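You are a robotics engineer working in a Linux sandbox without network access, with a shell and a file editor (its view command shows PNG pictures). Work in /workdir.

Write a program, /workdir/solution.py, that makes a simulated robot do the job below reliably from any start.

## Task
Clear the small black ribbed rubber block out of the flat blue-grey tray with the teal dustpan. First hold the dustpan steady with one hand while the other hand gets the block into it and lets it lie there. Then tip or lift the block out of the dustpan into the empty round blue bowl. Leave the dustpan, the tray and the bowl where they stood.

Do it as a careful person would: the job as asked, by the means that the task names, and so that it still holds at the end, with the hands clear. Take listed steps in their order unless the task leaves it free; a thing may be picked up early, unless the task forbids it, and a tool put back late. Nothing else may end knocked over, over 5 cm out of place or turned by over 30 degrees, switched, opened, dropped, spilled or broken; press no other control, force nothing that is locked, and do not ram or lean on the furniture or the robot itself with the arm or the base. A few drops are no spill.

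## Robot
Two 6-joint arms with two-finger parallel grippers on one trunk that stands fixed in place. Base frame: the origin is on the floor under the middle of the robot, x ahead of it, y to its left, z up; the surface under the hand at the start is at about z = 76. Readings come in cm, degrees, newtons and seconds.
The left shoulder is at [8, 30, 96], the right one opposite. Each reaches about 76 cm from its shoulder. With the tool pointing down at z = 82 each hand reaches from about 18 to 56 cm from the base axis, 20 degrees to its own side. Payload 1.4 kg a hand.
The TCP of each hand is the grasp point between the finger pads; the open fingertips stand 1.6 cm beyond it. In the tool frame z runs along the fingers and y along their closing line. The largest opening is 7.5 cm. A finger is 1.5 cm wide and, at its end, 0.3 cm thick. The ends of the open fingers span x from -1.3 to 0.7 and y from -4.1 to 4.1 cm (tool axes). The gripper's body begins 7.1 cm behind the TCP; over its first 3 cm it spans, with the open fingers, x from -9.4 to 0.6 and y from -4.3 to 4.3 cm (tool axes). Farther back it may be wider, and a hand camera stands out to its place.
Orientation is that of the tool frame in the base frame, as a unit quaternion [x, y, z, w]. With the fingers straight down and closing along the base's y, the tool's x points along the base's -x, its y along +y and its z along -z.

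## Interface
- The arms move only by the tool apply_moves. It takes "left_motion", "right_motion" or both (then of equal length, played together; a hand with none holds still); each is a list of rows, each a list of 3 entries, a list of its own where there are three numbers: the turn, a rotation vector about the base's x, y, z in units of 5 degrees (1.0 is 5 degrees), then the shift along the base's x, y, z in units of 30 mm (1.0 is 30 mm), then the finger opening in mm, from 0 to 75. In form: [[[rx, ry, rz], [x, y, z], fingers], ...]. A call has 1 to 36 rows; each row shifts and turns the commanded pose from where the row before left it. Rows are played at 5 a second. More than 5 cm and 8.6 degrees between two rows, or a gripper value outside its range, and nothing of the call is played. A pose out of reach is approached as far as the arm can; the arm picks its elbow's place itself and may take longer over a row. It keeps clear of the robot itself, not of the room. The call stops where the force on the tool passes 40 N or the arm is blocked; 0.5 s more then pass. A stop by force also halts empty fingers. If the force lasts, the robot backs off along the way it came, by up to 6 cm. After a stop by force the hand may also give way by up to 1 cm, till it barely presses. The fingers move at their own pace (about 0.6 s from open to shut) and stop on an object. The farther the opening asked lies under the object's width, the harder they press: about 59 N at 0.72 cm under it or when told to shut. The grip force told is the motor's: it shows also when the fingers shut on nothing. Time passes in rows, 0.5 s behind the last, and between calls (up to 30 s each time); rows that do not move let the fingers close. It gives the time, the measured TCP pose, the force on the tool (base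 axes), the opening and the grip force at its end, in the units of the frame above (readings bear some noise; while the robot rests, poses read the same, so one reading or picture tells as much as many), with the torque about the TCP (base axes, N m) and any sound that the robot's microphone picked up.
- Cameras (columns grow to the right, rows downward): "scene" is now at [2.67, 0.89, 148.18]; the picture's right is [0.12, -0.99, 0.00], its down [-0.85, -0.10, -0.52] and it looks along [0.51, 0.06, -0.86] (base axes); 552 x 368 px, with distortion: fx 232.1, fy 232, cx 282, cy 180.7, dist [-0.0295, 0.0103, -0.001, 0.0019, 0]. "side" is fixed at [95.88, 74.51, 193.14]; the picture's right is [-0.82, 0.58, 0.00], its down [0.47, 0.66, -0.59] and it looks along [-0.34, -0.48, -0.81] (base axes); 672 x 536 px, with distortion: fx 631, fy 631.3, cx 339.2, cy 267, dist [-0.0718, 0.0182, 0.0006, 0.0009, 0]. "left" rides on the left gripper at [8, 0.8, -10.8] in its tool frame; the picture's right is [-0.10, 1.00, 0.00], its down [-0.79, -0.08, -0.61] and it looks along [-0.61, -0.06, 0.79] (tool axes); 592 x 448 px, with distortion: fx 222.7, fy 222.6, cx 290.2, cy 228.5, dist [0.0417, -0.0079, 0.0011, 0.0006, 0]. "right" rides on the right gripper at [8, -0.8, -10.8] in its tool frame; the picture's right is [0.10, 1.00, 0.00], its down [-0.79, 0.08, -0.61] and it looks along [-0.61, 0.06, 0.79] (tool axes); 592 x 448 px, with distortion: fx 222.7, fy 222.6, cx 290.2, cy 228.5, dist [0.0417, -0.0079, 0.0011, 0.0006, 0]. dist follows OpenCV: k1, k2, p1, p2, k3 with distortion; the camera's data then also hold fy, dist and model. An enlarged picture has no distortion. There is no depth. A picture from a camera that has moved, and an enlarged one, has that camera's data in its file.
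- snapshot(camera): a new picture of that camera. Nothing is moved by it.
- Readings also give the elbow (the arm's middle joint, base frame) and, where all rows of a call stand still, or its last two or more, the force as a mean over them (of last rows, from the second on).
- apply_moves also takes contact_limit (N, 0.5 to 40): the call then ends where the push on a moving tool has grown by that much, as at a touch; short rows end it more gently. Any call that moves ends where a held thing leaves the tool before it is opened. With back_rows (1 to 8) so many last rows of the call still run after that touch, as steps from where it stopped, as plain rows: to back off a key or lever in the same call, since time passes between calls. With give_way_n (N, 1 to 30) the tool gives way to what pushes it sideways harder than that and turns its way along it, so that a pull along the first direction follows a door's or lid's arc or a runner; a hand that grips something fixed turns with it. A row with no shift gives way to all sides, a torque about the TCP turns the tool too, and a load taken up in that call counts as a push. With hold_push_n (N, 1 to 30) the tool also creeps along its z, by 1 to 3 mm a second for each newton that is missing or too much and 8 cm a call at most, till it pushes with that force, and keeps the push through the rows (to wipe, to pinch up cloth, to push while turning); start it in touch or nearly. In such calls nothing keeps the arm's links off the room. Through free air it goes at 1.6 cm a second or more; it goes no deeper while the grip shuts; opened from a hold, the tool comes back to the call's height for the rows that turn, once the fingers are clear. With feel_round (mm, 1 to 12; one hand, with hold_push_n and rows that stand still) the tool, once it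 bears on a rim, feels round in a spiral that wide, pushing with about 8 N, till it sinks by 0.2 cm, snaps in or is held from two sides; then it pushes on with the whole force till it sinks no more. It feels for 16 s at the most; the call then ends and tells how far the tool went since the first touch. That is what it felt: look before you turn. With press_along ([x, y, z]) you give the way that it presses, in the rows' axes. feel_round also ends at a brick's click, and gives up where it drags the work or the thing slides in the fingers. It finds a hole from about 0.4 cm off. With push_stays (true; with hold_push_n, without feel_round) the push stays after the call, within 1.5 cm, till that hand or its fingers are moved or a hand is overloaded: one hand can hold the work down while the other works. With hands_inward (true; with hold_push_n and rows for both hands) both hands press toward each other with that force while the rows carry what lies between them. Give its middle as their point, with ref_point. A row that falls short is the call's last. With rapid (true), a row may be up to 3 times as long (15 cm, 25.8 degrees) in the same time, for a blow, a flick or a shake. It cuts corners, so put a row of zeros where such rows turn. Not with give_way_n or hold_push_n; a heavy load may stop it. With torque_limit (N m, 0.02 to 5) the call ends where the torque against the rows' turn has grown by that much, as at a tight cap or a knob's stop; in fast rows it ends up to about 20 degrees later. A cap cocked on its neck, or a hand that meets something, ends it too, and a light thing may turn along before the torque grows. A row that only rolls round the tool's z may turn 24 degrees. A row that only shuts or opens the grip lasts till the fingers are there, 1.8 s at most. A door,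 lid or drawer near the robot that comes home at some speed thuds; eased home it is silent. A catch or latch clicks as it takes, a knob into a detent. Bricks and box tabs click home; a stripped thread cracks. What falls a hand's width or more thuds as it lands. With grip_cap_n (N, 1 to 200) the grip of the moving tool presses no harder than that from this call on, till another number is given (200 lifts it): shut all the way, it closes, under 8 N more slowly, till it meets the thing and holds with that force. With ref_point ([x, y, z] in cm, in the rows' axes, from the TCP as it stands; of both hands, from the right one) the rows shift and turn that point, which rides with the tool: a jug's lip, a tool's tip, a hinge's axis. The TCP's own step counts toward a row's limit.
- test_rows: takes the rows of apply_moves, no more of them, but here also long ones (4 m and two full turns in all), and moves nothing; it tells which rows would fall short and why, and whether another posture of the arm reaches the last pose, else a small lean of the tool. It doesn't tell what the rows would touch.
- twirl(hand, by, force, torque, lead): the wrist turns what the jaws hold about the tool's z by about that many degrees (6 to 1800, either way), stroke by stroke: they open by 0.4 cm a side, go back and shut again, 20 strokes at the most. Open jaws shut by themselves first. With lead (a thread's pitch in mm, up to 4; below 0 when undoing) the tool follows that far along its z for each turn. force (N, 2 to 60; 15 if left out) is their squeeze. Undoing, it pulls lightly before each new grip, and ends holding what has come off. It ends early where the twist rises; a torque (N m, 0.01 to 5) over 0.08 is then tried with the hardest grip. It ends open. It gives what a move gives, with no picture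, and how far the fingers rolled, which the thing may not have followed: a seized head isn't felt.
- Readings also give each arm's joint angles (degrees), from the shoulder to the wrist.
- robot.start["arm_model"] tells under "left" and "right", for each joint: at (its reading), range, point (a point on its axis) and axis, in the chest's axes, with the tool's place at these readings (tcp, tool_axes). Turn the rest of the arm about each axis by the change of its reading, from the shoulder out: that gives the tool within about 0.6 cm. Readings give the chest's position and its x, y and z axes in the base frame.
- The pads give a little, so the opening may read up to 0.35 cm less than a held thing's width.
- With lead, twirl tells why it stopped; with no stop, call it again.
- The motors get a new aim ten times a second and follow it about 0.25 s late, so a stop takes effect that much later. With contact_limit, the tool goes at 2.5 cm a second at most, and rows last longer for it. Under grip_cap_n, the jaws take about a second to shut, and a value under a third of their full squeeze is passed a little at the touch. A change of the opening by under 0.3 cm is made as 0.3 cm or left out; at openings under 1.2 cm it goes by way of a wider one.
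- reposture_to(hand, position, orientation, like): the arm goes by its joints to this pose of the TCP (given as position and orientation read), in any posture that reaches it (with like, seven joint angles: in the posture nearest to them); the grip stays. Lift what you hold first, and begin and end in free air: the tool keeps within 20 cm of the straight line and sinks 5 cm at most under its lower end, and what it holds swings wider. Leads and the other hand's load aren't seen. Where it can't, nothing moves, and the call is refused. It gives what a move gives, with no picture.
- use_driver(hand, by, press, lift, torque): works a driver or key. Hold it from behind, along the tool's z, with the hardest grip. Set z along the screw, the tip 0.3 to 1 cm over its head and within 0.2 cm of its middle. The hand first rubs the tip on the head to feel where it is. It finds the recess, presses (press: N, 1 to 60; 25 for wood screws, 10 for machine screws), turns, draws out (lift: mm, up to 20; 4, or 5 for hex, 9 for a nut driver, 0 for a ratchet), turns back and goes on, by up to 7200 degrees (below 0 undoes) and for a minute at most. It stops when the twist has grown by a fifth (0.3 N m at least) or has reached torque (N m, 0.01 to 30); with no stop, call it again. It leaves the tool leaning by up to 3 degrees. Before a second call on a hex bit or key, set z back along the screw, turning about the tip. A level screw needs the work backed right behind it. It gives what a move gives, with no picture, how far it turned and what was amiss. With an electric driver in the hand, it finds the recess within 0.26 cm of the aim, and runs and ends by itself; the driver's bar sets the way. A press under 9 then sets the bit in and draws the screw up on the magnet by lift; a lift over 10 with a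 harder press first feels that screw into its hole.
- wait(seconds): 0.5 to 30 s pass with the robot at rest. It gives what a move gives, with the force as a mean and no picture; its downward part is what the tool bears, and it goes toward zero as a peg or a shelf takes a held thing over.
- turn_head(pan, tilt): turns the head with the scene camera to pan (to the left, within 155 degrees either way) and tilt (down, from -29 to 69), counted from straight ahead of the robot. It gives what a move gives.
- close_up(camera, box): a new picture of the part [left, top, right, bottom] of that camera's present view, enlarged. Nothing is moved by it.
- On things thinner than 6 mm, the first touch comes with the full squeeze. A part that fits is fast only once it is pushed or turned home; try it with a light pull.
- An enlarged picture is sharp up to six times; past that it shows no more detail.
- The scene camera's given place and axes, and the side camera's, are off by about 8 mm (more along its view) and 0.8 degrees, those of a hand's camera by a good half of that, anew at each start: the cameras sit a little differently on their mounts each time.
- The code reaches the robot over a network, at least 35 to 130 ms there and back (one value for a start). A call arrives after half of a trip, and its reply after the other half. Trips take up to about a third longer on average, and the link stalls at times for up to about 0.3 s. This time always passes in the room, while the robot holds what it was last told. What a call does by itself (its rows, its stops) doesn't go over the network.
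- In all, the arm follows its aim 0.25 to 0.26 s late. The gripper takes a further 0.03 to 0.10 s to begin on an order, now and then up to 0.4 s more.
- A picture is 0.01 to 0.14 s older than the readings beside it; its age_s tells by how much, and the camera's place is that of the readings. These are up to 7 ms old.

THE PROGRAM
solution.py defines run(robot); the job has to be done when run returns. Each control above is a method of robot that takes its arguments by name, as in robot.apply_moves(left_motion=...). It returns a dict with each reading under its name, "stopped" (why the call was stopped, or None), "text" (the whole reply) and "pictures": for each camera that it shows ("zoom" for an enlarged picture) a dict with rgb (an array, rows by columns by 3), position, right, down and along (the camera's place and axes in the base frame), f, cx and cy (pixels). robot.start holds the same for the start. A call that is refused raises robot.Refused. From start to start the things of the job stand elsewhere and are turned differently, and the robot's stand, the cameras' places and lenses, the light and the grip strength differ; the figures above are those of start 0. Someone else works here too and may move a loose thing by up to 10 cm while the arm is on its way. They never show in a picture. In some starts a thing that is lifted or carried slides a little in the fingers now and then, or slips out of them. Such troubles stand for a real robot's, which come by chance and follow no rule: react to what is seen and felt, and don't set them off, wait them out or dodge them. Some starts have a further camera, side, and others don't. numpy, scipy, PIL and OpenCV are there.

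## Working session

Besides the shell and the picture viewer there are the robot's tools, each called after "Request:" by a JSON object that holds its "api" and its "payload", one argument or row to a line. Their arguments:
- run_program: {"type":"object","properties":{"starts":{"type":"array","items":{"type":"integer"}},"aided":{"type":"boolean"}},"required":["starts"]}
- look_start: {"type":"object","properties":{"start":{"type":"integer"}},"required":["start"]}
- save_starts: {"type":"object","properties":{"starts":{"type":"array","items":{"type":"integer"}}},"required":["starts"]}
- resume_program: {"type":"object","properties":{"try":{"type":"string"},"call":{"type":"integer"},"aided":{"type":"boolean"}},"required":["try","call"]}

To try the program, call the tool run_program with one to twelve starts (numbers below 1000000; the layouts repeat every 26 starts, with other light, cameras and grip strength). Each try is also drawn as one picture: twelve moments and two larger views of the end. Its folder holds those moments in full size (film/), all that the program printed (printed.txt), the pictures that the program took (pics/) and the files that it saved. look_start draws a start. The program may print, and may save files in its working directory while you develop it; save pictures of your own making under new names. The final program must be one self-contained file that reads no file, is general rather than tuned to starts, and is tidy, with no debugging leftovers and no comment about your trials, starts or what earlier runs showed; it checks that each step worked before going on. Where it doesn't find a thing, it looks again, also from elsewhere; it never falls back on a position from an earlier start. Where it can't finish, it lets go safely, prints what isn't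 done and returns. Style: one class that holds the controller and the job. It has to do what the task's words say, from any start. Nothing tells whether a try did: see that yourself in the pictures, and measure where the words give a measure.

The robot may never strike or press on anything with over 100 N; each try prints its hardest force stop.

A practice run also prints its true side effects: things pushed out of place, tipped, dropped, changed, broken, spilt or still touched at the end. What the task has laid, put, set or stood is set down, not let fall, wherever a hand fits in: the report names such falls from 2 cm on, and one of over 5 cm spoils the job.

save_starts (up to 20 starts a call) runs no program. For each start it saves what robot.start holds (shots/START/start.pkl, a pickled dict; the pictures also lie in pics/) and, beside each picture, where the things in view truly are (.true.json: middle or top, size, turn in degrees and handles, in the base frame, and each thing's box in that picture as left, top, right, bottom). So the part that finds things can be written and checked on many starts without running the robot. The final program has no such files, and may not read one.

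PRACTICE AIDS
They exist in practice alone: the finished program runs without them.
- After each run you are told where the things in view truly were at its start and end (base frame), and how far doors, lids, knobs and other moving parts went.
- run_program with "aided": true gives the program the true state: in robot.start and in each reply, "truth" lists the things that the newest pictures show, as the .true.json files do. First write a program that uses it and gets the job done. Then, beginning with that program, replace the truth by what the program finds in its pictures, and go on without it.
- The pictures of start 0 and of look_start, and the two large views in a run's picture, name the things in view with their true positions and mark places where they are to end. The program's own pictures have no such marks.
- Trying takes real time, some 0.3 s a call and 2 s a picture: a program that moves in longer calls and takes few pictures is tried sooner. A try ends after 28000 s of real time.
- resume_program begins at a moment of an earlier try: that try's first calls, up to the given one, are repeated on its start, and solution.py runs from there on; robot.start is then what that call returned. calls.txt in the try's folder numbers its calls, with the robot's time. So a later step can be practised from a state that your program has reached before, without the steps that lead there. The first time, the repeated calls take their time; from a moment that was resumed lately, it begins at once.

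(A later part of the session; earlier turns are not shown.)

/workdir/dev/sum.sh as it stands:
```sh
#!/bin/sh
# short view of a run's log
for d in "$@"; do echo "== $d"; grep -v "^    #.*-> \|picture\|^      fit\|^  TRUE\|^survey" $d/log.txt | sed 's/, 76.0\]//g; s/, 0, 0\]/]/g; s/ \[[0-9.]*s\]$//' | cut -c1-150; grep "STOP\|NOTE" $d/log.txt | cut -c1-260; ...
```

Request:
{"api": "run_program", "payload": {
  "starts": [21,17,12,4,5,7,9,10],
  "aided": true
}}

```text
start 21: the program ran to its end; ended at 136 s after 102 calls; force stops 0; side effects: none; picture: runs/015_start21/film.png
truly, at the start (base frame, cm): dustpan middle [57.2, -8.0, 79.2], turned 0.0 degrees; rubber grip middle [54.0, -30.0, 77.2], turned -90.0 degrees; dustpan top [61.0, -8.0, 76.5], turned 0.0 degrees; blue wash bowl middle [49.9, 26.3, 80.6], turned -5.0 degrees; grey tray middle [60.0, -34.0, 77.1], turned -90.0 degrees; left bench drawer middle [59.8, 18.0, 63.3], slid to 0.0 (shut 0.0, open 31.0); right bench drawer middle [59.8, -44.0, 63.3], slid to 0.0 (shut 0.0, open 31.0)
truly, at the end (base frame, cm): dustpan middle [57.1, -7.8, 79.2], turned -1.0 degrees; rubber grip middle [49.0, 26.5, 77.2], turned 19.0 degrees; dustpan top [60.9, -7.9, 76.5], turned -1.0 degrees; blue wash bowl middle [49.9, 26.3, 80.6], turned -5.0 degrees; grey tray middle [60.5, -34.0, 77.1], turned -90.0 degrees
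truly, parts that move: left bench drawer slides from 0 (shut) to 310 (open) mm: 0 at the start, 0 to 0 on the way, 0 at the end; right bench drawer slides from 0 (shut) to 310 (open) mm: 0 at the start, 0 to 0 on the way, 0 at the end; kitchen scale tare button slides from 0 (shut) to 2 (open) mm: -0 at the start, -0 to -0 on the way, -0 at the end

start 17: the program ran to its end; ended at 116 s after 92 calls; force stops 0; side effects: none; picture: runs/015_start17/film.png
truly, at the start (base frame, cm): dustpan middle [47.2, -3.0, 79.2], turned 0.0 degrees; rubber grip middle [44.0, -25.0, 77.2], turned -90.0 degrees; dustpan top [51.0, -3.0, 76.5], turned 0.0 degrees; blue wash bowl middle [50.6, 25.0, 80.6], turned 177.0 degrees; grey tray middle [50.0, -29.0, 77.1], turned -90.0 degrees; left bench drawer middle [49.8, 23.0, 63.3], slid to 0.0 (shut 0.0, open 31.0); right bench drawer middle [49.8, -39.0, 63.3], slid to 0.0 (shut 0.0, open 31.0); sponge middle [70.0, 53.0, 77.6]
truly, at the end (base frame, cm): dustpan middle [47.4, -3.5, 79.2], turned 1.0 degrees; rubber grip middle [46.7, 27.2, 79.8], turned -45.0 degrees; dustpan top [51.2, -3.4, 76.5], turned 1.0 degrees; blue wash bowl middle [53.4, 22.0, 80.6], turned 171.0 degrees; grey tray middle [50.8, -28.9, 77.1], turned -90.0 degrees; right bench drawer middle [49.8, -39.0, 63.3], slid to 0.0 (shut 0.0, open 31.0); left bench drawer middle [49.8, 23.0, 63.3], slid to 0.0 (shut 0.0, open 31.0)
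truly, parts that move: left bench drawer slides from 0 (shut) to 310 (open) mm: 0 at the start, 0 to 0 on the way, 0 at the end; right bench drawer slides from 0 (shut) to 310 (open) mm: 0 at the start, 0 to 0 on the way, 0 at the end; kitchen scale tare button slides from 0 (shut) to 2 (open) mm: -0 at the start, -0 to -0 on the way, -0 at the end

start 12: the program ran to its end; ended at 152 s after 106 calls; force stops 0; side effects: none; picture: runs/015_start12/film.png
truly, at the start (base frame, cm): dustpan middle [57.2, -8.0, 79.2], turned 0.0 degrees; rubber grip middle [54.0, -30.0, 77.2], turned -90.0 degrees; dustpan top [61.0, -8.0, 76.5], turned 0.0 degrees; blue wash bowl middle [50.7, 26.9, 80.6], turned -98.0 degrees; grey tray middle [60.0, -34.0, 77.1], turned -90.0 degrees; left bench drawer middle [59.8, 18.0, 63.3], slid to 0.0 (shut 0.0, open 31.0); right bench drawer middle [59.8, -44.0, 63.3], slid to 0.0 (shut 0.0, open 31.0)
truly, at the end (base frame, cm): dustpan middle [61.5, -4.9, 79.2], turned 0.0 degrees; rubber grip middle [50.1, 27.0, 77.2], turned 18.0 degrees; dustpan top [65.3, -4.9, 76.5], turned 0.0 degrees; blue wash bowl middle [50.7, 26.9, 80.6], turned -98.0 degrees; grey tray middle [59.9, -34.0, 77.1], turned -90.0 degrees
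truly, parts that move: left bench drawer slides from 0 (shut) to 310 (open) mm: 0 at the start, 0 to 0 on the way, 0 at the end; right bench drawer slides from 0 (shut) to 310 (open) mm: 0 at the start, 0 to 0 on the way, 0 at the end; kitchen scale tare button slides from 0 (shut) to 2 (open) mm: -0 at the start, -0 to -0 on the way, -0 at the end

start 4: the program ran to its end; ended at 104 s after 83 calls; force stops 0; side effects: none; picture: runs/015_start4/film.png
truly, at the start (base frame, cm): dustpan middle [52.2, -3.0, 79.2], turned 0.0 degrees; rubber grip middle [49.0, -25.0, 77.2], turned -90.0 degrees; dustpan top [56.0, -3.0, 76.5], turned 0.0 degrees; blue wash bowl middle [56.8, 26.7, 80.6], turned -163.0 degrees; grey tray middle [55.0, -29.0, 77.1], turned -90.0 degrees; left bench drawer middle [54.8, 23.0, 63.3], slid to 0.0 (shut 0.0, open 31.0); right bench drawer middle [54.8, -39.0, 63.3], slid to 0.0 (shut 0.0, open 31.0); sponge middle [75.0, 53.0, 77.6]
truly, at the end (base frame, cm): dustpan middle [52.3, -2.9, 79.2], turned 0.0 degrees; rubber grip middle [57.8, 26.0, 77.2], turned -104.0 degrees; dustpan top [56.1, -2.9, 76.5], turned 0.0 degrees; blue wash bowl middle [56.8, 26.7, 80.6], turned -163.0 degrees; grey tray middle [55.1, -29.0, 77.1], turned -90.0 degrees; right bench drawer middle [54.8, -39.0, 63.3], slid to 0.0 (shut 0.0, open 31.0)
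truly, parts that move: left bench drawer slides from 0 (shut) to 310 (open) mm: 0 at the start, 0 to 0 on the way, 0 at the end; right bench drawer slides from 0 (shut) to 310 (open) mm: 0 at the start, 0 to 0 on the way, 0 at the end; kitchen scale tare button slides from 0 (shut) to 2 (open) mm: -0 at the start, -0 to -0 on the way, -0 at the end

start 5: the program ran to its end; ended at 133 s after 104 calls; force stops 0; side effects: none; picture: runs/015_start5/film.png
truly, at the start (base frame, cm): dustpan middle [52.2, -3.0, 79.2], turned 0.0 degrees; rubber grip middle [49.0, -25.0, 77.2], turned -90.0 degrees; dustpan top [56.0, -3.0, 76.5], turned 0.0 degrees; blue wash bowl middle [50.6, 29.8, 80.6], turned -4.0 degrees; grey tray middle [55.0, -29.0, 77.1], turned -90.0 degrees; right bench drawer middle [54.8, -39.0, 63.3], slid to 0.0 (shut 0.0, open 31.0); left bench drawer middle [54.8, 23.0, 63.3], slid to 0.0 (shut 0.0, open 31.0); sponge middle [75.0, 53.0, 77.6]
truly, at the end (base frame, cm): dustpan middle [52.0, -2.6, 79.2], turned 0.0 degrees; rubber grip middle [53.1, 28.0, 77.2], turned 0.0 degrees; dustpan top [55.8, -2.6, 76.5], turned 0.0 degrees; blue wash bowl middle [56.7, 28.1, 80.6], turned -4.0 degrees; grey tray middle [55.3, -29.0, 77.1], turned -90.0 degrees; right bench drawer middle [54.8, -39.0, 63.3], slid to 0.0 (shut 0.0, open 31.0)
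truly, parts that move: right bench drawer slides from 0 (shut) to 310 (open) mm: 0 at the start, 0 to 0 on the way, 0 at the end; left bench drawer slides from 0 (shut) to 310 (open) mm: 0 at the start, 0 to 0 on the way, 0 at the end; kitchen scale tare button slides from 0 (shut) to 2 (open) mm: -0 at the start, -0 to -0 on the way, -0 at the end

start 7: the program ran to its end; ended at 136 s after 108 calls; force stops 0; side effects: none; picture: runs/015_start7/film.png
truly, at the start (base frame, cm): dustpan middle [52.2, -3.0, 79.2], turned 0.0 degrees; rubber grip middle [49.0, -25.0, 77.2], turned -90.0 degrees; dustpan top [56.0, -3.0, 76.5], turned 0.0 degrees; blue wash bowl middle [53.0, 26.6, 80.6], turned 171.0 degrees; grey tray middle [55.0, -29.0, 77.1], turned -90.0 degrees; left bench drawer middle [54.8, 23.0, 63.3], slid to 0.0 (shut 0.0, open 31.0); right bench drawer middle [54.8, -39.0, 63.3], slid to 0.0 (shut 0.0, open 31.0); sponge middle [75.0, 53.0, 77.6]
truly, at the end (base frame, cm): dustpan middle [52.0, -4.1, 79.2], turned -1.0 degrees; rubber grip middle [47.0, 26.7, 77.2], turned -150.0 degrees; dustpan top [55.8, -4.1, 76.5], turned -1.0 degrees; blue wash bowl middle [46.7, 27.5, 80.6], turned 172.0 degrees; grey tray middle [55.3, -29.1, 77.1], turned -90.0 degrees; right bench drawer middle [54.8, -39.0, 63.3], slid to 0.0 (shut 0.0, open 31.0)
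truly, parts that move: left bench drawer slides from 0 (shut) to 310 (open) mm: 0 at the start, 0 to 0 on the way, 0 at the end; right bench drawer slides from 0 (shut) to 310 (open) mm: 0 at the start, 0 to 0 on the way, 0 at the end; kitchen scale tare button slides from 0 (shut) to 2 (open) mm: -0 at the start, -0 to -0 on the way, -0 at the end

start 9: the program ran to its end; ended at 132 s after 101 calls; force stops 0; side effects: none; picture: runs/015_start9/film.png
truly, at the start (base frame, cm): dustpan middle [52.2, -8.0, 79.2], turned 0.0 degrees; rubber grip middle [49.0, -30.0, 77.2], turned -90.0 degrees; dustpan top [56.0, -8.0, 76.5], turned 0.0 degrees; blue wash bowl middle [49.0, 23.9, 80.6], turned 54.0 degrees; grey tray middle [55.0, -34.0, 77.1], turned -90.0 degrees; left bench drawer middle [54.8, 18.0, 63.3], slid to 0.0 (shut 0.0, open 31.0); right bench drawer middle [54.8, -44.0, 63.3], slid to 0.0 (shut 0.0, open 31.0); sponge middle [75.0, 48.0, 77.6]
truly, at the end (base frame, cm): dustpan middle [52.4, -7.7, 79.2], turned 1.0 degrees; rubber grip middle [47.4, 27.4, 77.2], turned -47.0 degrees; dustpan top [56.1, -7.6, 76.5], turned 1.0 degrees; blue wash bowl middle [49.3, 23.7, 80.6], turned 50.0 degrees; grey tray middle [54.8, -34.0, 77.1], turned -90.0 degrees; right bench drawer middle [54.8, -44.0, 63.3], slid to 0.0 (shut 0.0, open 31.0)
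truly, parts that move: left bench drawer slides from 0 (shut) to 310 (open) mm: 0 at the start, 0 to 0 on the way, 0 at the end; right bench drawer slides from 0 (shut) to 310 (open) mm: 0 at the start, 0 to 0 on the way, 0 at the end; kitchen scale tare button slides from 0 (shut) to 2 (open) mm: -0 at the start, -0 to -0 on the way, -0 at the end

start 10: the program ran to its end; ended at 136 s after 104 calls; force stops 0; side effects: none; picture: runs/015_start10/film.png
truly, at the start (base frame, cm): dustpan middle [57.2, -3.0, 79.2], turned 0.0 degrees; rubber grip middle [54.0, -25.0, 77.2], turned -90.0 degrees; dustpan top [61.0, -3.0, 76.5], turned 0.0 degrees; blue wash bowl middle [52.3, 26.7, 80.6], turned -20.0 degrees; grey tray middle [60.0, -29.0, 77.1], turned -90.0 degrees; left bench drawer middle [59.8, 23.0, 63.3], slid to 0.0 (shut 0.0, open 31.0); right bench drawer middle [59.8, -39.0, 63.3], slid to 0.0 (shut 0.0, open 31.0)
truly, at the end (base frame, cm): dustpan middle [57.2, -3.7, 79.2], turned -1.0 degrees; rubber grip middle [51.7, 26.4, 77.2], turned 15.0 degrees; dustpan top [61.0, -3.7, 76.5], turned -1.0 degrees; blue wash bowl middle [52.3, 26.7, 80.6], turned -20.0 degrees; grey tray middle [60.5, -28.9, 77.1], turned -90.0 degrees
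truly, parts that move: left bench drawer slides from 0 (shut) to 310 (open) mm: 0 at the start, 0 to 0 on the way, 0 at the end; right bench drawer slides from 0 (shut) to 310 (open) mm: 0 at the start, 0 to 0 on the way, 0 at the end; kitchen scale tare button slides from 0 (shut) to 2 (open) mm: -0 at the start, -0 to -0 on the way, -0 at the end
```

```bash
cd /workdir; cat dev/main.py
```

```text
"""Lay the rubber block from the tray into the held dustpan, then lift it into the bowl.

Lengths are in cm, angles in degrees, and poses are 4 x 4 matrices in the base frame.
The head camera gives the layout; the hand cameras give each thing relative to the fingers;
heights are felt by touch.
"""
import itertools
from collections import namedtuple

import cv2
import numpy as np
from scipy.spatial import cKDTree
from scipy.spatial.transform import Rotation

TABLE = 76.0
FLOOR = 0.5                     # height of the floors of the tray, the dustpan and the bowl

# The dustpan, in a frame under its middle with x toward the lip.
PAN_LIP, PAN_RUBBER, PAN_KNEE, PAN_BACK = 17.15, 12.65, 0.3, -4.4
PAN_HALF_WIDTH, PAN_WALL = 12.2, 4.8
PAN_FLOOR_MIDDLE = np.array([4.0, 0.0, FLOOR])
HANDLE_ROOT, HANDLE_END = np.array([-4.4, 0.0, 4.0]), np.array([-17.15, 0.0, 5.4])
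HANDLE_RADIUS = 1.1
BOWL_HEIGHTS, BOWL_RADII = (0.7, 2.0, 9.3), (7.0, 8.7, 12.4)
TRAY_SIZE = np.array([32.0, 24.0, 2.2])
BLOCK_SIZE = np.array([6.6, 2.1, 1.6])
BLOCK_MIDDLE = np.array([0.0, 0.0, FLOOR + BLOCK_SIZE[2] / 2])

SIDE = {"left": 1.0, "right": -1.0}
DOWN = np.diag([-1.0, 1.0, -1.0])           # fingers down, hand camera on the robot's side
GRIP_POINT = np.array([-0.3, 0.0, 0.8])     # in the tool frame, between the ends of the pads
HAND_CAMERA = np.array([8.0, 0.0, -10.8])
TRUNK_FRONT = 21.0              # the hand cameras stay ahead of this
HOVER, BOWL_HOVER = 8.0, 13.0
BLOCK_OPENING, RELEASE_OPENING, PAN_OPENING = 4.6, 3.2, 5.5
PAN_SQUEEZE, BLOCK_SQUEEZE = 25, 200
GRIP_WIDTHS = {"handle": (1.5, 3.0), "wall": (0.08, 1.0), "block": (1.0, 3.2)}
PITCHES, ROLLS = np.arange(-45.0, 21, 5), np.arange(-32.0, 33, 4)
GOOD_FIT = {"pan": 0.75, "bowl": 0.7, "tray": 0.6, "block": 0.6}

Grip = namedtuple("Grip", "cost pose point yaw pitch roll twist")
Target = namedtuple("Target", "name points yaws hover")


class Unfinished(Exception):
    """The job can't be carried on."""


def frame(position, rotation):
    """Poses from positions and rotation matrices."""
    position, rotation = np.asarray(position, float), np.asarray(rotation, float)
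    pose = np.zeros(np.broadcast_shapes(position.shape[:-1], rotation.shape[:-2]) + (4, 4))
    pose[..., :3, :3], pose[..., :3, 3], pose[..., 3, 3] = rotation, position, 1.0
    return pose


def euler(axes, *angles):
    """Rotation matrices from (arrays of) angles about the named moving axes."""
    result = np.eye(3)
    for axis, angle in zip(axes, angles):
        k = "XYZ".index(axis)
        i, j = (k + 1) % 3, (k + 2) % 3
        turn = np.zeros(np.shape(angle) + (3, 3))
        turn[..., k, k] = 1.0
        turn[..., i, i] = turn[..., j, j] = np.cos(np.radians(angle))
        turn[..., j, i] = np.sin(np.radians(angle))
        turn[..., i, j] = -turn[..., j, i]
        result = result @ turn
    return result


def standing(x, y, yaw=0.0):
    """The pose of a thing that stands on the table."""
    return frame([x, y, TABLE], euler("Z", yaw))


def placed(pose, points):
    """Points of a pose's own frame in the base frame."""
    origin = pose[..., None, :3, 3] if np.ndim(points) > 1 else pose[..., :3, 3]
    return np.asarray(points, float) @ np.swapaxes(pose[..., :3, :3], -1, -2) + origin


def shifted(pose, shift):
    return frame(pose[..., :3, 3] + shift, pose[..., :3, :3])


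def backed(pose, distance):
    """The tool's pose after drawing it back along its fingers."""
    return shifted(pose, -distance * pose[..., :3, 2])


def yaw_of(pose):
    return np.degrees(np.arctan2(pose[1, 0], pose[0, 0]))


def apart(first, second):
    """The level distance between two poses."""
    return np.linalg.norm(first[:2, 3] - second[:2, 3])


def turn_between(first, second, period=360.0):
    """The least turn about the vertical from one pose to another, for a thing that repeats after the period."""
    return (yaw_of(second) - yaw_of(first) + period / 2) % period - period / 2


def alike(first, second, tolerance):
    """Whether two poses of a thing agree: within the tolerance, and five degrees for each cm of it."""
    return apart(first, second) < tolerance and abs(turn_between(first, second)) < 5 * tolerance


def grid(*values):
    return np.array(list(itertools.product(*values)), float)


def ring(radius, height, count):
    angle = np.linspace(0, 2 * np.pi, count, endpoint=False)
    return np.stack([radius * np.cos(angle), radius * np.sin(angle), np.full(count, height)], axis=1)


def wired(part, step):
    """Points along all lines between a part's corners, at most a step apart."""
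    return np.vstack([np.linspace(a, b, int(np.linalg.norm(b - a) / step) + 2)
                      for a, b in itertools.combinations(part, 2)])


def cloud(parts, step):
    """Points spread over parts, about a step apart."""
    points = np.vstack([wired(part, step) for part in parts])
    return points[np.unique(np.round(points / step), axis=0, return_index=True)[1]]


class DustpanJob:
    """The controller of both arms, their sight, and the job."""

    def __init__(self, robot):
        self.robot = robot
        self.state = dict(robot.start)
        self.arms = {hand: self.measure_arm(hand) for hand in SIDE}
        self.aim = {hand: self.pose(hand) for hand in SIDE}
        self.opening = {hand: self.width(hand) for hand in SIDE}
        self.silhouettes, self.edges = self.make_shapes()
        self.hand_balls = {}
        self.table_colours = {camera: self.table_colour(robot.start["pictures"][camera])
                              for camera in ("scene", *SIDE)}
        self.things = {}
        self.sightings = {}
        self.tried = {hand: [] for hand in SIDE}
        self.errors = {hand: np.zeros(3) for hand in SIDE}
        self.scene_box = None
        self.holder, self.picker = "left", "right"
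        self.gripped = {hand: None for hand in SIDE}
        self.pan_grip = None
        self.pan_home = None
        self.block_grip = None

    # ------------------------------------------------------------------ shapes

    @staticmethod
    def make_shapes():
        """For each thing, the convex parts that show its colour, and points on what a hand could hit."""
        w = PAN_HALF_WIDTH
        walls = [grid([PAN_BACK], [-w, w], [0, PAN_WALL])]
        walls += [np.array([[PAN_BACK, y, 0], [PAN_BACK, y, PAN_WALL], [PAN_KNEE, y, PAN_WALL],
                            [PAN_RUBBER + 2, y, 0.6], [PAN_RUBBER + 2, y, 0.2]]) for y in (-w, w)]
        floor = grid([PAN_BACK, PAN_RUBBER], [-w, w], [0.4])
        comb = grid([PAN_BACK + 1.5], [-w, w], [PAN_WALL - 0.8])
        section = ring(HANDLE_RADIUS, 0, 10)[:, [2, 0, 1]]
        handle = np.vstack([HANDLE_ROOT + section, HANDLE_END + [1.2, 0, -0.1] + section, HANDLE_END + 0.4 * section])
        x, y, z = TRAY_SIZE / [2, 2, 1]
        tray = np.vstack([corner + ring(2.0, 0, 12) for corner in grid([2 - x, x - 2], [2 - y, y - 2], [z])])
        rim = [grid([-x, x], [side], [z]) for side in (-y, y)] + [grid([side], [-y, y], [z]) for side in (-x, x)]
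        x, y, z = BLOCK_SIZE / 2
        block = np.vstack([BLOCK_MIDDLE + grid([-a, a], [-b, b], [-c, c])
                           for a, b, c in ((x, y - 0.5, z - 0.45), (x - 0.5, y, z - 0.4), (x - 0.5, y - 0.4, z))])
        bowl = [ring(np.interp(z, BOWL_HEIGHTS, BOWL_RADII), z, 72) for z in np.linspace(2, BOWL_HEIGHTS[-1], 8)]
        silhouettes = {"pan": [wired(part, 2.0) for part in walls + [floor]] + [handle],
                       "tray": [tray], "bowl": bowl[-1:], "block": [block]}
        edges = {"pan": cloud(walls + [comb, handle], 0.8), "tray": cloud(rim, 0.6), "bowl": np.vstack(bowl)}
        return silhouettes, edges

    @staticmethod
    def hand_parts(opening):
        """The gripper's plate and fingers as convex parts in the tool frame."""
        parts = [grid([-9.4, -0.3], [-4.5, 4.5], [-6.3, -9.0])]
        for side in (-1, 1):
            inner = side * opening / 2
            tip = grid([-1.1, 0.6], [inner, inner + side * 0.3], [1.6])
            waist = grid([-2.5, 0.6], [inner, inner + side * 1.0], [-1.5])
            root = grid([-9.0, 0.0], [inner, inner + side * 2.6], [-5.6, -7.1])
            parts += [np.vstack([tip, waist]), np.vstack([waist, root])]
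        return parts

    def body(self, hand, poses, opening):
        """The hand and its arm at these tool poses as balls: their middles and radii."""
        key = (hand, round(opening, 1))
        if key not in self.hand_balls:
            skin = cloud(self.hand_parts(opening), 1.4)
            stalk = np.linspace([-1.5, 0, -15.0], [8.6, 0.8 * SIDE[hand], -11.6], 6)
            motor = np.linspace([-4.4, 0, -10.0], [-4.4, 0, -17.0], 3)
            self.hand_balls[key] = np.vstack([skin, stalk, motor]), np.r_[np.zeros(len(skin)), [0.7] * 5, 1.7, [3.4] * 3]
        middles, radii = self.hand_balls[key]
        joints = self.joints(hand, poses)[0]
        _, elbow, forearm, wrist = self.chain(hand, joints)
        bulge = wrist + 6.5 * euler("ZY", joints[..., 0], joints[..., 3])[..., 0]
        arm = [np.linspace(elbow, forearm, 7, axis=-2), np.linspace(wrist, bulge, 2, axis=-2)]
        return np.concatenate([placed(poses, middles), *arm], axis=-2), np.r_[radii, [4.3] * 9]

    # ------------------------------------------------------------------ kinematics

    def measure_arm(self, hand):
        """Link lengths and offsets from the robot's own arm model."""
        model = self.robot.start["arm_model"][hand]
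        chest = np.array(self.robot.start["chest position"])
        base, shoulder, _, elbow, forearm, hinge, roll = np.array(model["point"]) + chest
        axis = np.array(model["axis"][6])
        wrist = roll + axis * np.dot(hinge - roll, axis)
        lower, link = forearm - elbow, wrist - forearm
        bend = np.degrees(np.arctan2(lower[2], np.hypot(*lower[:2])) + np.arctan2(-link[0], -link[2]))
        return {"base": np.r_[base[:2], shoulder[2]], "offset": np.hypot(*(shoulder - base)[:2]),
                "links": [np.linalg.norm(part) for part in (elbow - shoulder, lower, link)],
                "wrist": np.array(model["tool_axes"]) @ (wrist - chest - model["tcp"]),
                "wrist_zero": model["at"][4] - bend}

    def joints(self, hand, poses):
        """The arm's angles at tool poses, and whether it reaches them with some room to spare."""
        arm = self.arms[hand]
        upper, lower, link = arm["links"]
        x, y, z = np.moveaxis(placed(poses, arm["wrist"]) - arm["base"], -1, 0)
        bearing = np.degrees(np.arctan2(y, x))
        local = euler("Z", -bearing) @ poses[..., :3, :3] @ DOWN
        pitch = np.arctan2(local[..., 0, 2], local[..., 2, 2])
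        swing = -np.arcsin(np.clip(local[..., 1, 2], -1, 1))
        twist = np.arctan2(local[..., 1, 0], local[..., 1, 1])
        out, up = np.hypot(x, y) - arm["offset"] + link * np.sin(pitch), z + link * np.cos(pitch)
        span, rise = np.hypot(out, up), np.arctan2(up, out)
        first = rise + np.arccos(np.clip((span ** 2 + upper ** 2 - lower ** 2) / (2 * span * upper), -1, 1))
        second = rise - np.arccos(np.clip((span ** 2 + lower ** 2 - upper ** 2) / (2 * span * lower), -1, 1))
        angles = np.stack([bearing, *np.degrees([first, second, pitch, swing, twist])], axis=-1)
        wrist = arm["wrist_zero"] + angles[..., 2] + angles[..., 3]
        reached = ((span > 15) & (span < upper + lower - 1.6) & (np.abs(wrist) < 82)
                   & (np.abs(angles[..., 4]) < 78) & (np.abs(angles[..., 5]) < 106)
                   & (placed(poses, HAND_CAMERA)[..., 0] > TRUNK_FRONT))
        return angles, reached

    def chain(self, hand, joints):
        """Where the shoulder, the elbow, the forearm's end and the wrist lie."""
        arm = self.arms[hand]
        bearing, first, second, pitch = np.moveaxis(joints[..., :4], -1, 0)
        points = [arm["base"]]
        for length, rise in zip([arm["offset"], *arm["links"]], (0.0, first, second, -90 - pitch)):
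            points.append(points[-1] + length * euler("ZY", bearing, -rise)[..., 0])
        return points[1:]

    def tool_at(self, hand, joints):
        rotation = euler("ZYXZ", *np.moveaxis(joints[..., [0, 3, 4, 5]], -1, 0)) @ DOWN
        return frame(self.chain(hand, joints)[-1] - rotation @ self.arms[hand]["wrist"], rotation)

    # ------------------------------------------------------------------ planning

    def obstacles(self, hand, things=None, other_pose=None):
        """A search tree of all that a hand has to keep clear of, the other arm included."""
        things = {**self.things, **(things or {})}
        other = "left" if hand == "right" else "right"
        poses = [self.pose(other) if other_pose is None else other_pose]
        if other == self.holder and self.holds_pan():
            poses.append(things["pan"] @ self.pan_grip)
        middles, radii = self.body(other, np.array(poses), self.width(other))
        ways = np.vstack([grid(*[(-1, 1)] * 3) / np.sqrt(3), np.eye(3), -np.eye(3)])
        clouds = [middles[..., None, :] + (radii[:, None, None] + 1.0) * ways]
        clouds += [placed(things[name], points) for name, points in self.edges.items() if name in things]
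        return cKDTree(np.vstack([points.reshape(-1, 3) for points in clouds]), leafsize=32)

    def clearance(self, hand, poses, opening, obstacles, fingers_may_touch=False):
        """The least room round the hand at each pose; the fingers need less than the rest."""
        middles, radii = self.body(hand, poses, opening)
        depth = np.einsum("...pk,...k->...p", middles - poses[..., None, :3, 3], poses[..., :3, 2])
        fingers = (depth > -4.5) & (radii == 0)
        room = np.empty(depth.shape)
        for part in (radii == 0, radii > 0):
            reach = 3.6 + radii[part].max()
            room[..., part] = obstacles.query(middles[..., part, :], distance_upper_bound=reach)[0] - radii[part]
        above = middles[..., 2] - radii - TABLE - FLOOR
        return np.where(fingers, room + (9.0 if fingers_may_touch else 1.0), np.minimum(room, above)).min(axis=-1)

    def reach(self, hand, poses, hover):
        """The arm's angles at poses, allowing for the hand's last error, and whether it can come down on them."""
        joints, reached = self.joints(hand, shifted(poses, self.errors[hand]))
        return joints, reached & self.joints(hand, backed(poses, hover))[1]

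    def reachable_grips(self, hand, points, yaws, pitches=PITCHES, rolls=ROLLS, hover=HOVER):
        """All grips at the points that the arm reaches, cheapest first, as a Grip of arrays.

        Yaw is the direction of the gripped bar, pitch the lean along it, and roll the lean across it.
        A grip like one that was tried before costs more, so that a new attempt looks from elsewhere.
        """
        index, yaw, pitch, roll = (a.ravel() for a in np.meshgrid(np.arange(len(points)), yaws, pitches, rolls))
        point, rotation = np.asarray(points)[index], euler("ZXY", yaw, roll, pitch) @ DOWN
        poses = frame(point - rotation @ GRIP_POINT, rotation)
< truncated lines 300-700 >
...          seen = seen * cv2.remap(view["open"].astype(np.uint8), pixels, None, cv2.INTER_NEAREST)
        return (np.tanh((black[0] - black[1]) / 0.4) * seen).mean(axis=1)

    def fit_block(self, view, guess):
        """The block's pose near a guess, going by its outline, which tells it from its shadow; and how well it fits."""
        place = np.r_[guess[:2, 3], yaw_of(guess)]
        for step in (0.3, 0.08):
            places = place + grid(*[np.arange(-5, 6)] * 3) * [step, step, 18 * step]
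            match = self.outline_match(view, places)
            place = places[np.argmax(match)]
        return standing(*place), match.max()

    def find(self, view, name, near=None):
        """Search a picture for a patch of a thing's colour and shape, if need be near a pose; its pose, or None."""
        turns = {"pan": range(0, 360, 15), "tray": range(0, 180, 15), "bowl": [0]}
        best_score, best = -np.inf, None
        for guess, patch in self.patches(view, name):
            if near is not None and apart(guess, near) > 12:
                continue
            if name == "block":
                pose, quality = self.fit_block(view, guess)
                if near is None and not self.resting_place(pose):
                    quality -= 0.25     # out on the bench, it has to be beyond doubt
            else:
                starts = [standing(*guess[:2, 3], yaw_of(guess) + turn) for turn in turns[name]]
                pose, quality = self.fit(view, name, starts, patch)
            score = quality
            if near is not None:
                score -= 0.015 * apart(pose, near) + 0.003 * abs(turn_between(near, pose, 180))
            if quality > GOOD_FIT[name] and score > best_score:
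                best_score, best = score, pose
        return best

    def refit(self, view, name, expected):
        """The pose of the dustpan, the bowl or the tray near where it is expected; or None."""
        starts = [shifted(expected, shift) for shift in grid(*[np.arange(-9, 10, 3)] * 2, [0])]
        mask, = view["masks"][name]
        if name != "tray":
            view = dict(view, open=view["open"] & (mask | ~view["tinted"]))     # leaves out glare and shade
        pose, quality = self.fit(view, name, starts, mask)
        return pose if quality > GOOD_FIT[name] else None

    def refind(self, hand, name, expected):
        """A thing in a hand's camera, near where it is expected and turned as little as its shape allows; or None.

        The block is too small to show its height, so that is taken from what it lies in.
        """
        view = self.look(hand)
        if name != "block":
            return self.refit(view, name, expected)
        place, height = self.resting_place(expected), expected[2, 3]
        seen = place and self.refit(view, place, self.things[place])
        if seen is not None:
            height = (seen @ np.linalg.inv(self.things[place]) @ standing(*expected[:2, 3]))[2, 3]
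        rise = np.array([0, 0, np.clip(height - TABLE, -1.8, 1.8)])
        pose = self.find(dict(view, position=view["position"] - rise), name, expected)
        if pose is None:
            return None
        return shifted(standing(*pose[:2, 3], yaw_of(expected) + turn_between(expected, pose, 180)), rise)

    def unmoved(self, names):
        """Whether things stand where they stood, as far as the head camera sees them past the arms."""
        view = self.look("scene")
        seen = {name: self.refit(view, name, self.things[name]) for name in names}
        return all(pose is None or apart(pose, self.things[name]) < 2.5 for name, pose in seen.items())

    def resting_place(self, block):
        """The name of the thing that the block lies in, or None."""
        inside = {"bowl": lambda x, y: np.hypot(x, y) < BOWL_RADII[1],
                  "pan": lambda x, y: PAN_BACK < x < PAN_RUBBER - 1.5 and abs(y) < PAN_HALF_WIDTH,
                  "tray": lambda x, y: abs(x) < TRAY_SIZE[0] / 2 - 1 and abs(y) < TRAY_SIZE[1] / 2 - 1}
        for name, holds in inside.items():
            if name in self.things and holds(*(np.linalg.inv(self.things[name]) @ block)[:2, 3]):
                return name
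        return None

    def views(self, hand):
        """Pictures of the bench: from the head, and then from a hand that is led over it."""
        for _ in range(2):
            yield self.look("scene")
        for y in (25.0, 5.0, -8.0):
            lookout = frame([42.0, y * SIDE[hand], TABLE + 22], euler("Z", (y - 30) * SIDE[hand]) @ DOWN)
            if self.clearance(hand, lookout, self.opening[hand], self.obstacles(hand)) > 4 and self.travel(hand, lookout):
                yield self.look(hand)

    def survey(self, hand, names):
        """Take a hand out of the head camera's view and find things; look from elsewhere for those that it misses."""
        self.park(hand)
        missing = list(names)
        for view in self.views(hand):
            for name in list(missing):
                pose = self.find(view, name)
                if pose is not None:
                    self.things[name] = standing(*pose[:2, 3], yaw_of(pose))
                    missing.remove(name)
            if not missing:
                break
        self.park(hand)
        if missing:
            raise Unfinished("can't find the " + " or the ".join(missing))

    # ------------------------------------------------------------------ handling

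    def approach(self, hand, name, pose, heights):
        """Come down toward a tool pose on or in a thing, and correct it by the hand's camera at each height.

        Gives the corrected pose; or None if the way is blocked or the thing may have been moved. A thing that
        the hand sees twice at the same place has not: then it is the hand's reading that is off.
        """
        planned, expected = pose, self.things[name]
        self.tried[hand].append(placed(pose, HAND_CAMERA))
        for height in heights:
            hover = backed(pose, height)
            if not (self.travel(hand, hover) if height == heights[0] else self.steer(hand, hover, tries=1)):
                return None
            seen = self.refind(hand, name, expected)
            if seen is None:
                return None
            earlier, self.sightings[hand, name] = self.sightings.get((hand, name)), seen
            if not alike(seen, expected, 7.0 if earlier is not None and alike(seen, earlier, 2.0) else 3.0):
                return None
            pose, expected = seen @ np.linalg.inv(expected) @ pose, seen
        self.errors[hand] = (pose - planned)[:3, 3]
        return pose

    def holds(self, hand, name):
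        """Whether the fingers are shut on that thing, going by their opening."""
        return self.gripped[hand] == name and GRIP_WIDTHS[name][0] < self.width(hand) < GRIP_WIDTHS[name][1]

    def grip(self, hand, name, squeeze):
        self.fingers(hand, 0.0, grip_cap_n=squeeze)
        self.gripped[hand] = name

    def release(self, hand, opening, distance=HOVER):
        self.fingers(hand, opening)
        self.gripped[hand] = None
        self.withdraw(hand, distance)

    def grip_pan(self, hold):
        """Take hold of the dustpan; tell whether its handle or wall is then between the fingers."""
        hand = self.holder
        self.opening[hand] = PAN_OPENING
        pose = self.approach(hand, "pan", hold.pose, (HOVER, 4.5))
        if pose is None:
            return False
        if self.steer(hand, pose, step=1.5):
            self.pan_grip = np.linalg.inv(self.things["pan"]) @ hold.pose
            self.grip(hand, "handle" if abs(self.pan_grip[1, 3]) < PAN_HALF_WIDTH / 2 else "wall", PAN_SQUEEZE)
        expected = self.sightings[hand, "pan"]
        seen = self.refind(hand, "pan", expected)
        if not self.holds_pan() or seen is not None and not alike(seen, expected, 3.0):
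            self.release(hand, PAN_OPENING)
        return self.holds_pan()

    def holds_pan(self):
        return self.holds(self.holder, "handle") or self.holds(self.holder, "wall")

    def slide_pan(self, shift, turn=0.0):
        """Slide the held dustpan over the bench, turning it about its middle; tell whether it is then held there."""
        if not self.unmoved(["bowl", "tray"]):
            return False
        hand, pan, before = self.holder, self.things["pan"], self.pose(self.holder)
        if self.pan_home is None:
            self.pan_home = pan
        if shift.any():
            goal = frame(pan[:3, 3] + shift, euler("Z", turn) @ pan[:3, :3]) @ np.linalg.inv(pan) @ before
            self.steer(hand, goal, step=0.8)
            pan = self.pose(hand) @ np.linalg.inv(before) @ pan
            self.things["pan"] = standing(*pan[:2, 3], yaw_of(pan))
        return self.holds_pan()

    def take_block(self, hand, target):
        """Try to pick the block up so that it can be laid at the target."""
        grip, self.opening[hand] = self.plan_take(hand, target)
        hover = BOWL_HOVER if self.resting_place(self.things["block"]) == "bowl" else HOVER
        pose = self.approach(hand, "block", grip.pose, (hover, 5.0))
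        if pose is not None:
            if self.touch_down(hand, pose):
                self.grip(hand, "block", BLOCK_SQUEEZE)
                self.block_grip = grip._replace(pose=pose)
            self.withdraw(hand, hover)

    def lay_block(self, hand, target):
        """Carry the held block to the target and set it down; tell whether the hand's camera then sees it lie there."""
        lay = self.plan_lay(hand, target, self.block_grip.pitch, self.block_grip.roll, self.block_grip.twist)
        if lay is None:
            raise Unfinished("there is no room to lay the block down")
        pose = self.approach(hand, target.name, lay.pose, (target.hover, target.hover - 3.0))
        if pose is None or not self.holds(hand, "block"):
            return False
        if not (self.steer(hand, backed(pose, 5.0), tries=1) and self.touch_down(hand, pose) and self.holds(hand, "block")):
            self.withdraw(hand, target.hover)
            return False
        self.release(hand, RELEASE_OPENING, target.hover)
        expected = standing(*placed(pose, GRIP_POINT)[:2], lay.yaw)
        seen = self.refind(hand, "block", expected)
        return seen is not None and apart(seen, expected) < 5.0

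    def move_block(self, hand, target, surroundings):
        """Lay the block into the target, taking it up anew whenever it is missed or lost."""
        for _ in range(6):
            if not self.holds(hand, "block"):
                self.take_block(hand, target)
            carried = self.holds(hand, "block")
            if carried and self.lay_block(hand, target):
                return
            if self.holds(hand, "block"):
                self.survey(hand, surroundings)
                continue
            self.gripped[hand] = None
            self.survey(hand, surroundings + ["block"])
            if carried and self.resting_place(self.things["block"]) == target.name:
                return
        raise Unfinished("the block was missed or lost too often")

    def let_go(self):
        """Set down what the hands hold, and take them out of the way."""
        for hand in sorted(SIDE, key=lambda hand: hand == self.holder):
            if self.holds(hand, "block"):
                self.travel(hand, backed(self.block_grip.pose, HOVER))
                self.touch_down(hand, self.block_grip.pose)
            if self.gripped[hand]:
                self.release(hand, BLOCK_OPENING)
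            self.travel(hand, self.parking(hand))

    # ------------------------------------------------------------------ the job

    def block_into_pan(self):
        """One hand holds the dustpan, drawn near if need be, while the other lays the block into it."""
        self.survey(self.holder, ["pan", "bowl", "tray", "block"])
        if (self.things["bowl"] - self.things["tray"])[1, 3] * SIDE[self.holder] < 0:
            self.holder, self.picker = self.picker, self.holder
        for _ in range(5):
            hold, pull, spot, yaw = self.plan_pan()
            held = False
            if self.grip_pan(hold):
                if self.slide_pan(pull):
                    points = spot + np.array([[0, 0, 0], [-1.5, 0, 0], [0, 1.5, 0], [0, -1.5, 0]])
                    yaws = yaw + np.array([0, -10, 10, 180, 170, 190])
                    self.move_block(self.picker, Target("pan", points, yaws, HOVER), ["tray"])
                    self.park(self.picker)
                    held = self.holds_pan()
                self.release(self.holder, PAN_OPENING)
            self.survey(self.holder, ["pan", "bowl", "tray", "block"])
            if held and self.resting_place(self.things["block"]) == "pan":
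                return
        raise Unfinished("the dustpan couldn't be held while the block was laid into it")

    def block_into_bowl(self):
        """The hand on the bowl's side lifts the block out of the dustpan and sets it down in the bowl."""
        points = np.vstack([[0, 0, 0], ring(1.7, 0, 6), ring(3.2, 0, 10)]) + BLOCK_MIDDLE + [0, 0, 0.2]
        self.move_block(self.holder, Target("bowl", points, np.arange(0, 360, 15), BOWL_HOVER), ["pan", "bowl"])

    def put_pan_back(self):
        """Slide the dustpan to where it stood, unless it stands there."""
        for attempt in range(7):
            self.survey(self.holder, ["pan", "bowl", "tray"])
            pan = self.things["pan"]
            shift, turn = (self.pan_home - pan)[:3, 3], turn_between(pan, self.pan_home)
            if np.linalg.norm(shift) < 1.8 + 0.3 * attempt and abs(turn) < 8:
                return
            for share in (1.0, 0.75, 0.5, 0.25):
                hold = self.plan_hold(pan, share * shift)
                if hold:
                    break
            if hold and self.grip_pan(hold):
                self.slide_pan(share * shift, share * turn)
                self.release(self.holder, PAN_OPENING)
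        raise Unfinished("the dustpan couldn't be slid there")

    def attempt(self, step):
        """Carry out a step; where it can't be finished, let go and tell why."""
        try:
            step()
        except (Unfinished, self.robot.Refused) as reason:
            self.let_go()
            return str(reason)
        return None

    def run(self):
        for hand in SIDE:
            self.glide(hand, shifted(self.aim[hand], [0, 0, 6.0]))
            self.travel(hand, self.parking(hand))
        for _ in range(3):
            trouble = self.attempt(self.block_into_pan) or self.attempt(self.block_into_bowl)
            if not trouble:
                break
        else:
            print(f"Not done: the block is not in the bowl: {trouble}.")
        trouble = self.pan_home is not None and self.attempt(self.put_pan_back)
        if trouble:
            print(f"Not done: the dustpan is not back where it stood: {trouble}.")


def run(robot):
    DustpanJob(robot).run()
```

```bash
cd /workdir; sh dev/sum.sh runs/015_start17; ls runs/015_start17; cat dev/dbg.py
```

```text
== runs/015_start17
  things {'pan': '[45.8, -1.6@[0]', 'bowl': '[49.0, 25.7@[41]', 'tray': '[48.2, -27.0@[0]', 'block': '[42.3, -23.0@[90]'}
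plan_pan() = (G(c3.0 [33.7, -1.6, 80.8] y-0 p-10 r8) [0.0, 0.0, 0.0] [6.0, -5.0, 1.3] 120)
refind(left pan [45.8, -1.6@[0]) = [47.1, -3.3, 76.1]@[2, 0, -1]
refind(left pan [47.1, -3.3, 76.1]@[2, 0, -1]) = [47.1, -3.1, 76.1]@[2, 0, -1]
refind(left pan [47.1, -3.1, 76.1]@[2, 0, -1]) = [47.0, -3.4, 76.3]@[3, 1, -2]
grip_pan(G(c3.0 [33.7, -1.6, 80.8] y-0 p-10 r8)) = True
unmoved((bowl tray)) = True
slide_pan([0.0, 0.0, 0.0]) = True
plan_take(right (pan . [120, 110, 130, 300, 290, 310] 8.00)) = (G(c5.0 [42.3, -23.0, 77.3] y270 p10 r0) 4.60)
refind(right block [42.3, -23.0@[90]) = [44.5, -24.9, 75.7]@[85]
refind(right block [44.5, -24.9, 75.7]@[85]) = [44.7, -25.1, 75.7]@[88]
touch_down(right [44.7, -24.9, 77.9]@[88, -10, 180]) = True
plan_lay G(c4.5 [51.7, -8.1, 77.3] y290 p15 r8)
refind(right pan [45.8, -1.6@[0]) = [48.0, -2.4, 76.1]@[-2]
refind(right pan [48.0, -2.4, 76.1]@[-2]) = [48.1, -2.3, 76.1]@[-1]
touch_down(right [53.8, -8.9, 78.3]@[111, -15, 172]) = True
refind(right block [53.9, -9.0@[-70]) = [54.6, -8.8, 76.2]@[-71]
lay_block(right (pan . [120, 110, 130, 300, 290, 310] 8.00)) = True
  things {'pan': '[45.8, -1.9@[1]', 'bowl': '[49.0, 25.7@[41]', 'tray': '[49.1, -26.8@[180]', 'block': '[52.1, -7.5@[112]'}
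plan_take(left (bowl . . 13.00)) = (G(c6.0 [52.1, -7.5, 77.3] y292 p-35 r8) 4.60)
refind(left block [52.1, -7.5@[112]) = [53.7, -10.1, 76.3]@[115]
  things {'pan': '[45.8, -1.9@[1]', 'bowl': '[49.0, 25.7@[41]', 'block': '[52.1, -7.5@[111]'}
plan_take(left (bowl . . 13.00)) = (G(c8.1 [52.1, -7.5, 77.3] y291 p-35 r8) 4.60)
refind(left block [52.1, -7.5@[111]) = [53.6, -10.0, 76.3]@[115]
refind(left block [53.6, -10.0, 76.3]@[115]) = [53.5, -9.7, 76.4]@[113]
touch_down(left [53.2, -9.1, 78.2]@[107, 35, 170]) = True
plan_lay G(c3.8 [46.2, 27.4, 77.5] y330 p-30 r0)
refind(left bowl [49.0, 25.7@[41]) = [50.1, 24.9, 76.3]@[41, 2, -1]
refind(left bowl [50.1, 24.9, 76.3]@[41, 2, -1]) = [49.7, 24.7, 76.5]@[41, 3, -1]
touch_down(left [46.5, 26.7, 78.5]@[152, 30, -177]) = True
refind(left block [47.0, 26.4@[-30]) = None
lay_block(left (bowl . . 13.00)) = False
  things {'pan': '[46.0, -2.1@[1]', 'bowl': '[51.7, 22.7@[90]', 'block': '[47.0, 29.3@[62]'}
  things {'pan': '[46.0, -2.1@[0]', 'bowl': '[51.7, 22.7@[120]', 'tray': '[49.1, -26.8@[180]'}
calls.txt
film
film.png
log.txt
pics
printed.txt
shot_006.pkl
shot_007.pkl
shot_009.pkl
shot_011.pkl
shot_015.pkl
shot_016.pkl
shot_018.pkl
shot_020.pkl
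shot_033.pkl
shot_035.pkl
shot_048.pkl
shot_053.pkl
shot_055.pkl
shot_057.pkl
shot_059.pkl
shot_061.pkl
shot_074.pkl
shot_076.pkl
shot_089.pkl
shot_091.pkl
shot_092.pkl
solution.py


import pickle, time, functools
LOG=open('log.txt','w')
def log(*a): print(*a,file=LOG,flush=True)
def fmt(x):
    if isinstance(x,Grip) and np.ndim(x.cost)==0: return f'G(c{x.cost:.1f} {np.round(x.point,1).tolist()} y{x.yaw:.0f} p{x.pitch:.0f} r{x.roll:.0f})'
    if isinstance(x,np.ndarray) and x.shape==(4,4):
        e=Rotation.from_matrix(x[:3,:3]).as_euler('ZYX',degrees=True); return f'{np.round(x[:3,3],1).tolist()}@{np.round(e).astype(int).tolist()}'
    if isinstance(x,np.ndarray): return str(np.round(x,1).tolist()) if x.size<7 else '.'
    if isinstance(x,dict): return x.get('camera','{}')
    if isinstance(x,(tuple,list)): return '('+' '.join(map(fmt,x))+')' if len(x)<7 else '..'
    if isinstance(x,(float,np.floating)): return f'{x:.2f}'
    return '' if callable(x) else str(x)
class Spy:
    def __init__(s, robot): s.r=robot; s.start=robot.start; s.Refused=robot.Refused; s.n=0; s.truth={}; s.note(robot.start); s.state=dict(robot.start); s.job=None
    def note(s,r):
        for t in r.get('truth') or []:
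            n={'dustpan':'pan','rubber grip':'block','blue wash bowl':'bowl','grey tray':'tray'}.get(t['name'])
            if n and 'centre' in t:
                o=s.truth.get(n)
                if o and (np.abs(np.subtract(o['centre'],t['centre'])).max()>.25 or abs(o['yaw']-t['yaw'])>1.5 or abs(o['tilt']-t['tilt'])>1.5) or not o:
                    log('  TRUE',n,t['centre'],t['yaw'],t['tilt'],t['foot_top_z']); s.truth[n]=t
    def __getattr__(s,name):
        f=getattr(s.r,name)
        def g(**k):
            r=f(**k); s.n+=1
            if name=='apply_moves':
                s.state.update(r)
                for h in SIDE:
                    if h+'_motion' in k:
                        m=k[h+'_motion']; d=np.sum([x[1] for x in m],axis=0)*3
                        o={a:b for a,b in k.items() if 'motion' not in a}
                        log(f"    #{s.n} t{r['t']} {h[0]} n{len(m)} d{np.round(d,1).tolist()} {o or ''} -> {r[h+'_position']} off{np.round(r[h+'_position']-s.job.aim[h][:3,3]-d,1).tolist()} F{r[h+'_ft_force']} w{r[h+'_width']}/{r[h+'_grip_force']}",('STOP '+r['stopped']) if r['stopped'] else '',*[f'NOTE {a}={b}' for a,b in r.items() if not any(w in a for w in ('position','orientation','ft_','width','grip_force','joint','elbow','chest','head pan','truth','pictures','stopped','text','mean force')) and a!='t'])
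            s.note(r)
            if name!='apply_moves' and r.get('pictures'):
                log(f'    #{s.n} picture',k.get('camera'))
                pickle.dump(dict(call=name,args=k,pic=list(r['pictures'].values())[0],truth=dict(s.truth),things=dict(s.job.things),state={a:b for a,b in s.state.items() if a not in('pictures','text')},arm_model=s.start['arm_model']),open(f'shot_{s.n:03d}.pkl','wb'))
            return r
        return g
def traced(name):
    f=getattr(DustpanJob,name)
    @functools.wraps(f)
    def g(self,*a,**k):
        t=time.process_time(); r=f(self,*a,**k)
        if name=='survey': log('  things',{n:fmt(p) for n,p in self.things.items() if n in a[1]})
        log(f'{name}({" ".join(fmt(x) for x in a)}) = {fmt(r)} [{time.process_time()-t:.1f}s]'); return r
    return g
for _n in TRACE.split():
    if hasattr(DustpanJob,_n) and not isinstance(DustpanJob.__dict__[_n],staticmethod): setattr(DustpanJob,_n,traced(_n))
_run=run
def run(robot):
    spy=Spy(robot); init=DustpanJob.__init__
    def init2(self,r): spy.job=self; init(self,r)
    DustpanJob.__init__=init2
    _run(spy)

_fit=DustpanJob.fit
def fit2(self,view,name,starts,mask):
    r=_fit(self,view,name,starts,mask)
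    if name!='block' and len(starts)==49: log('      fit',name,fmt(r))
    return r
DustpanJob.fit=fit2
_lay=DustpanJob.plan_lay
def lay2(self,hand,*a):
    r=_lay(self,hand,*a)
    if self.holds(hand,'block'): log('plan_lay',fmt(r))
    return r
DustpanJob.plan_lay=lay2
```

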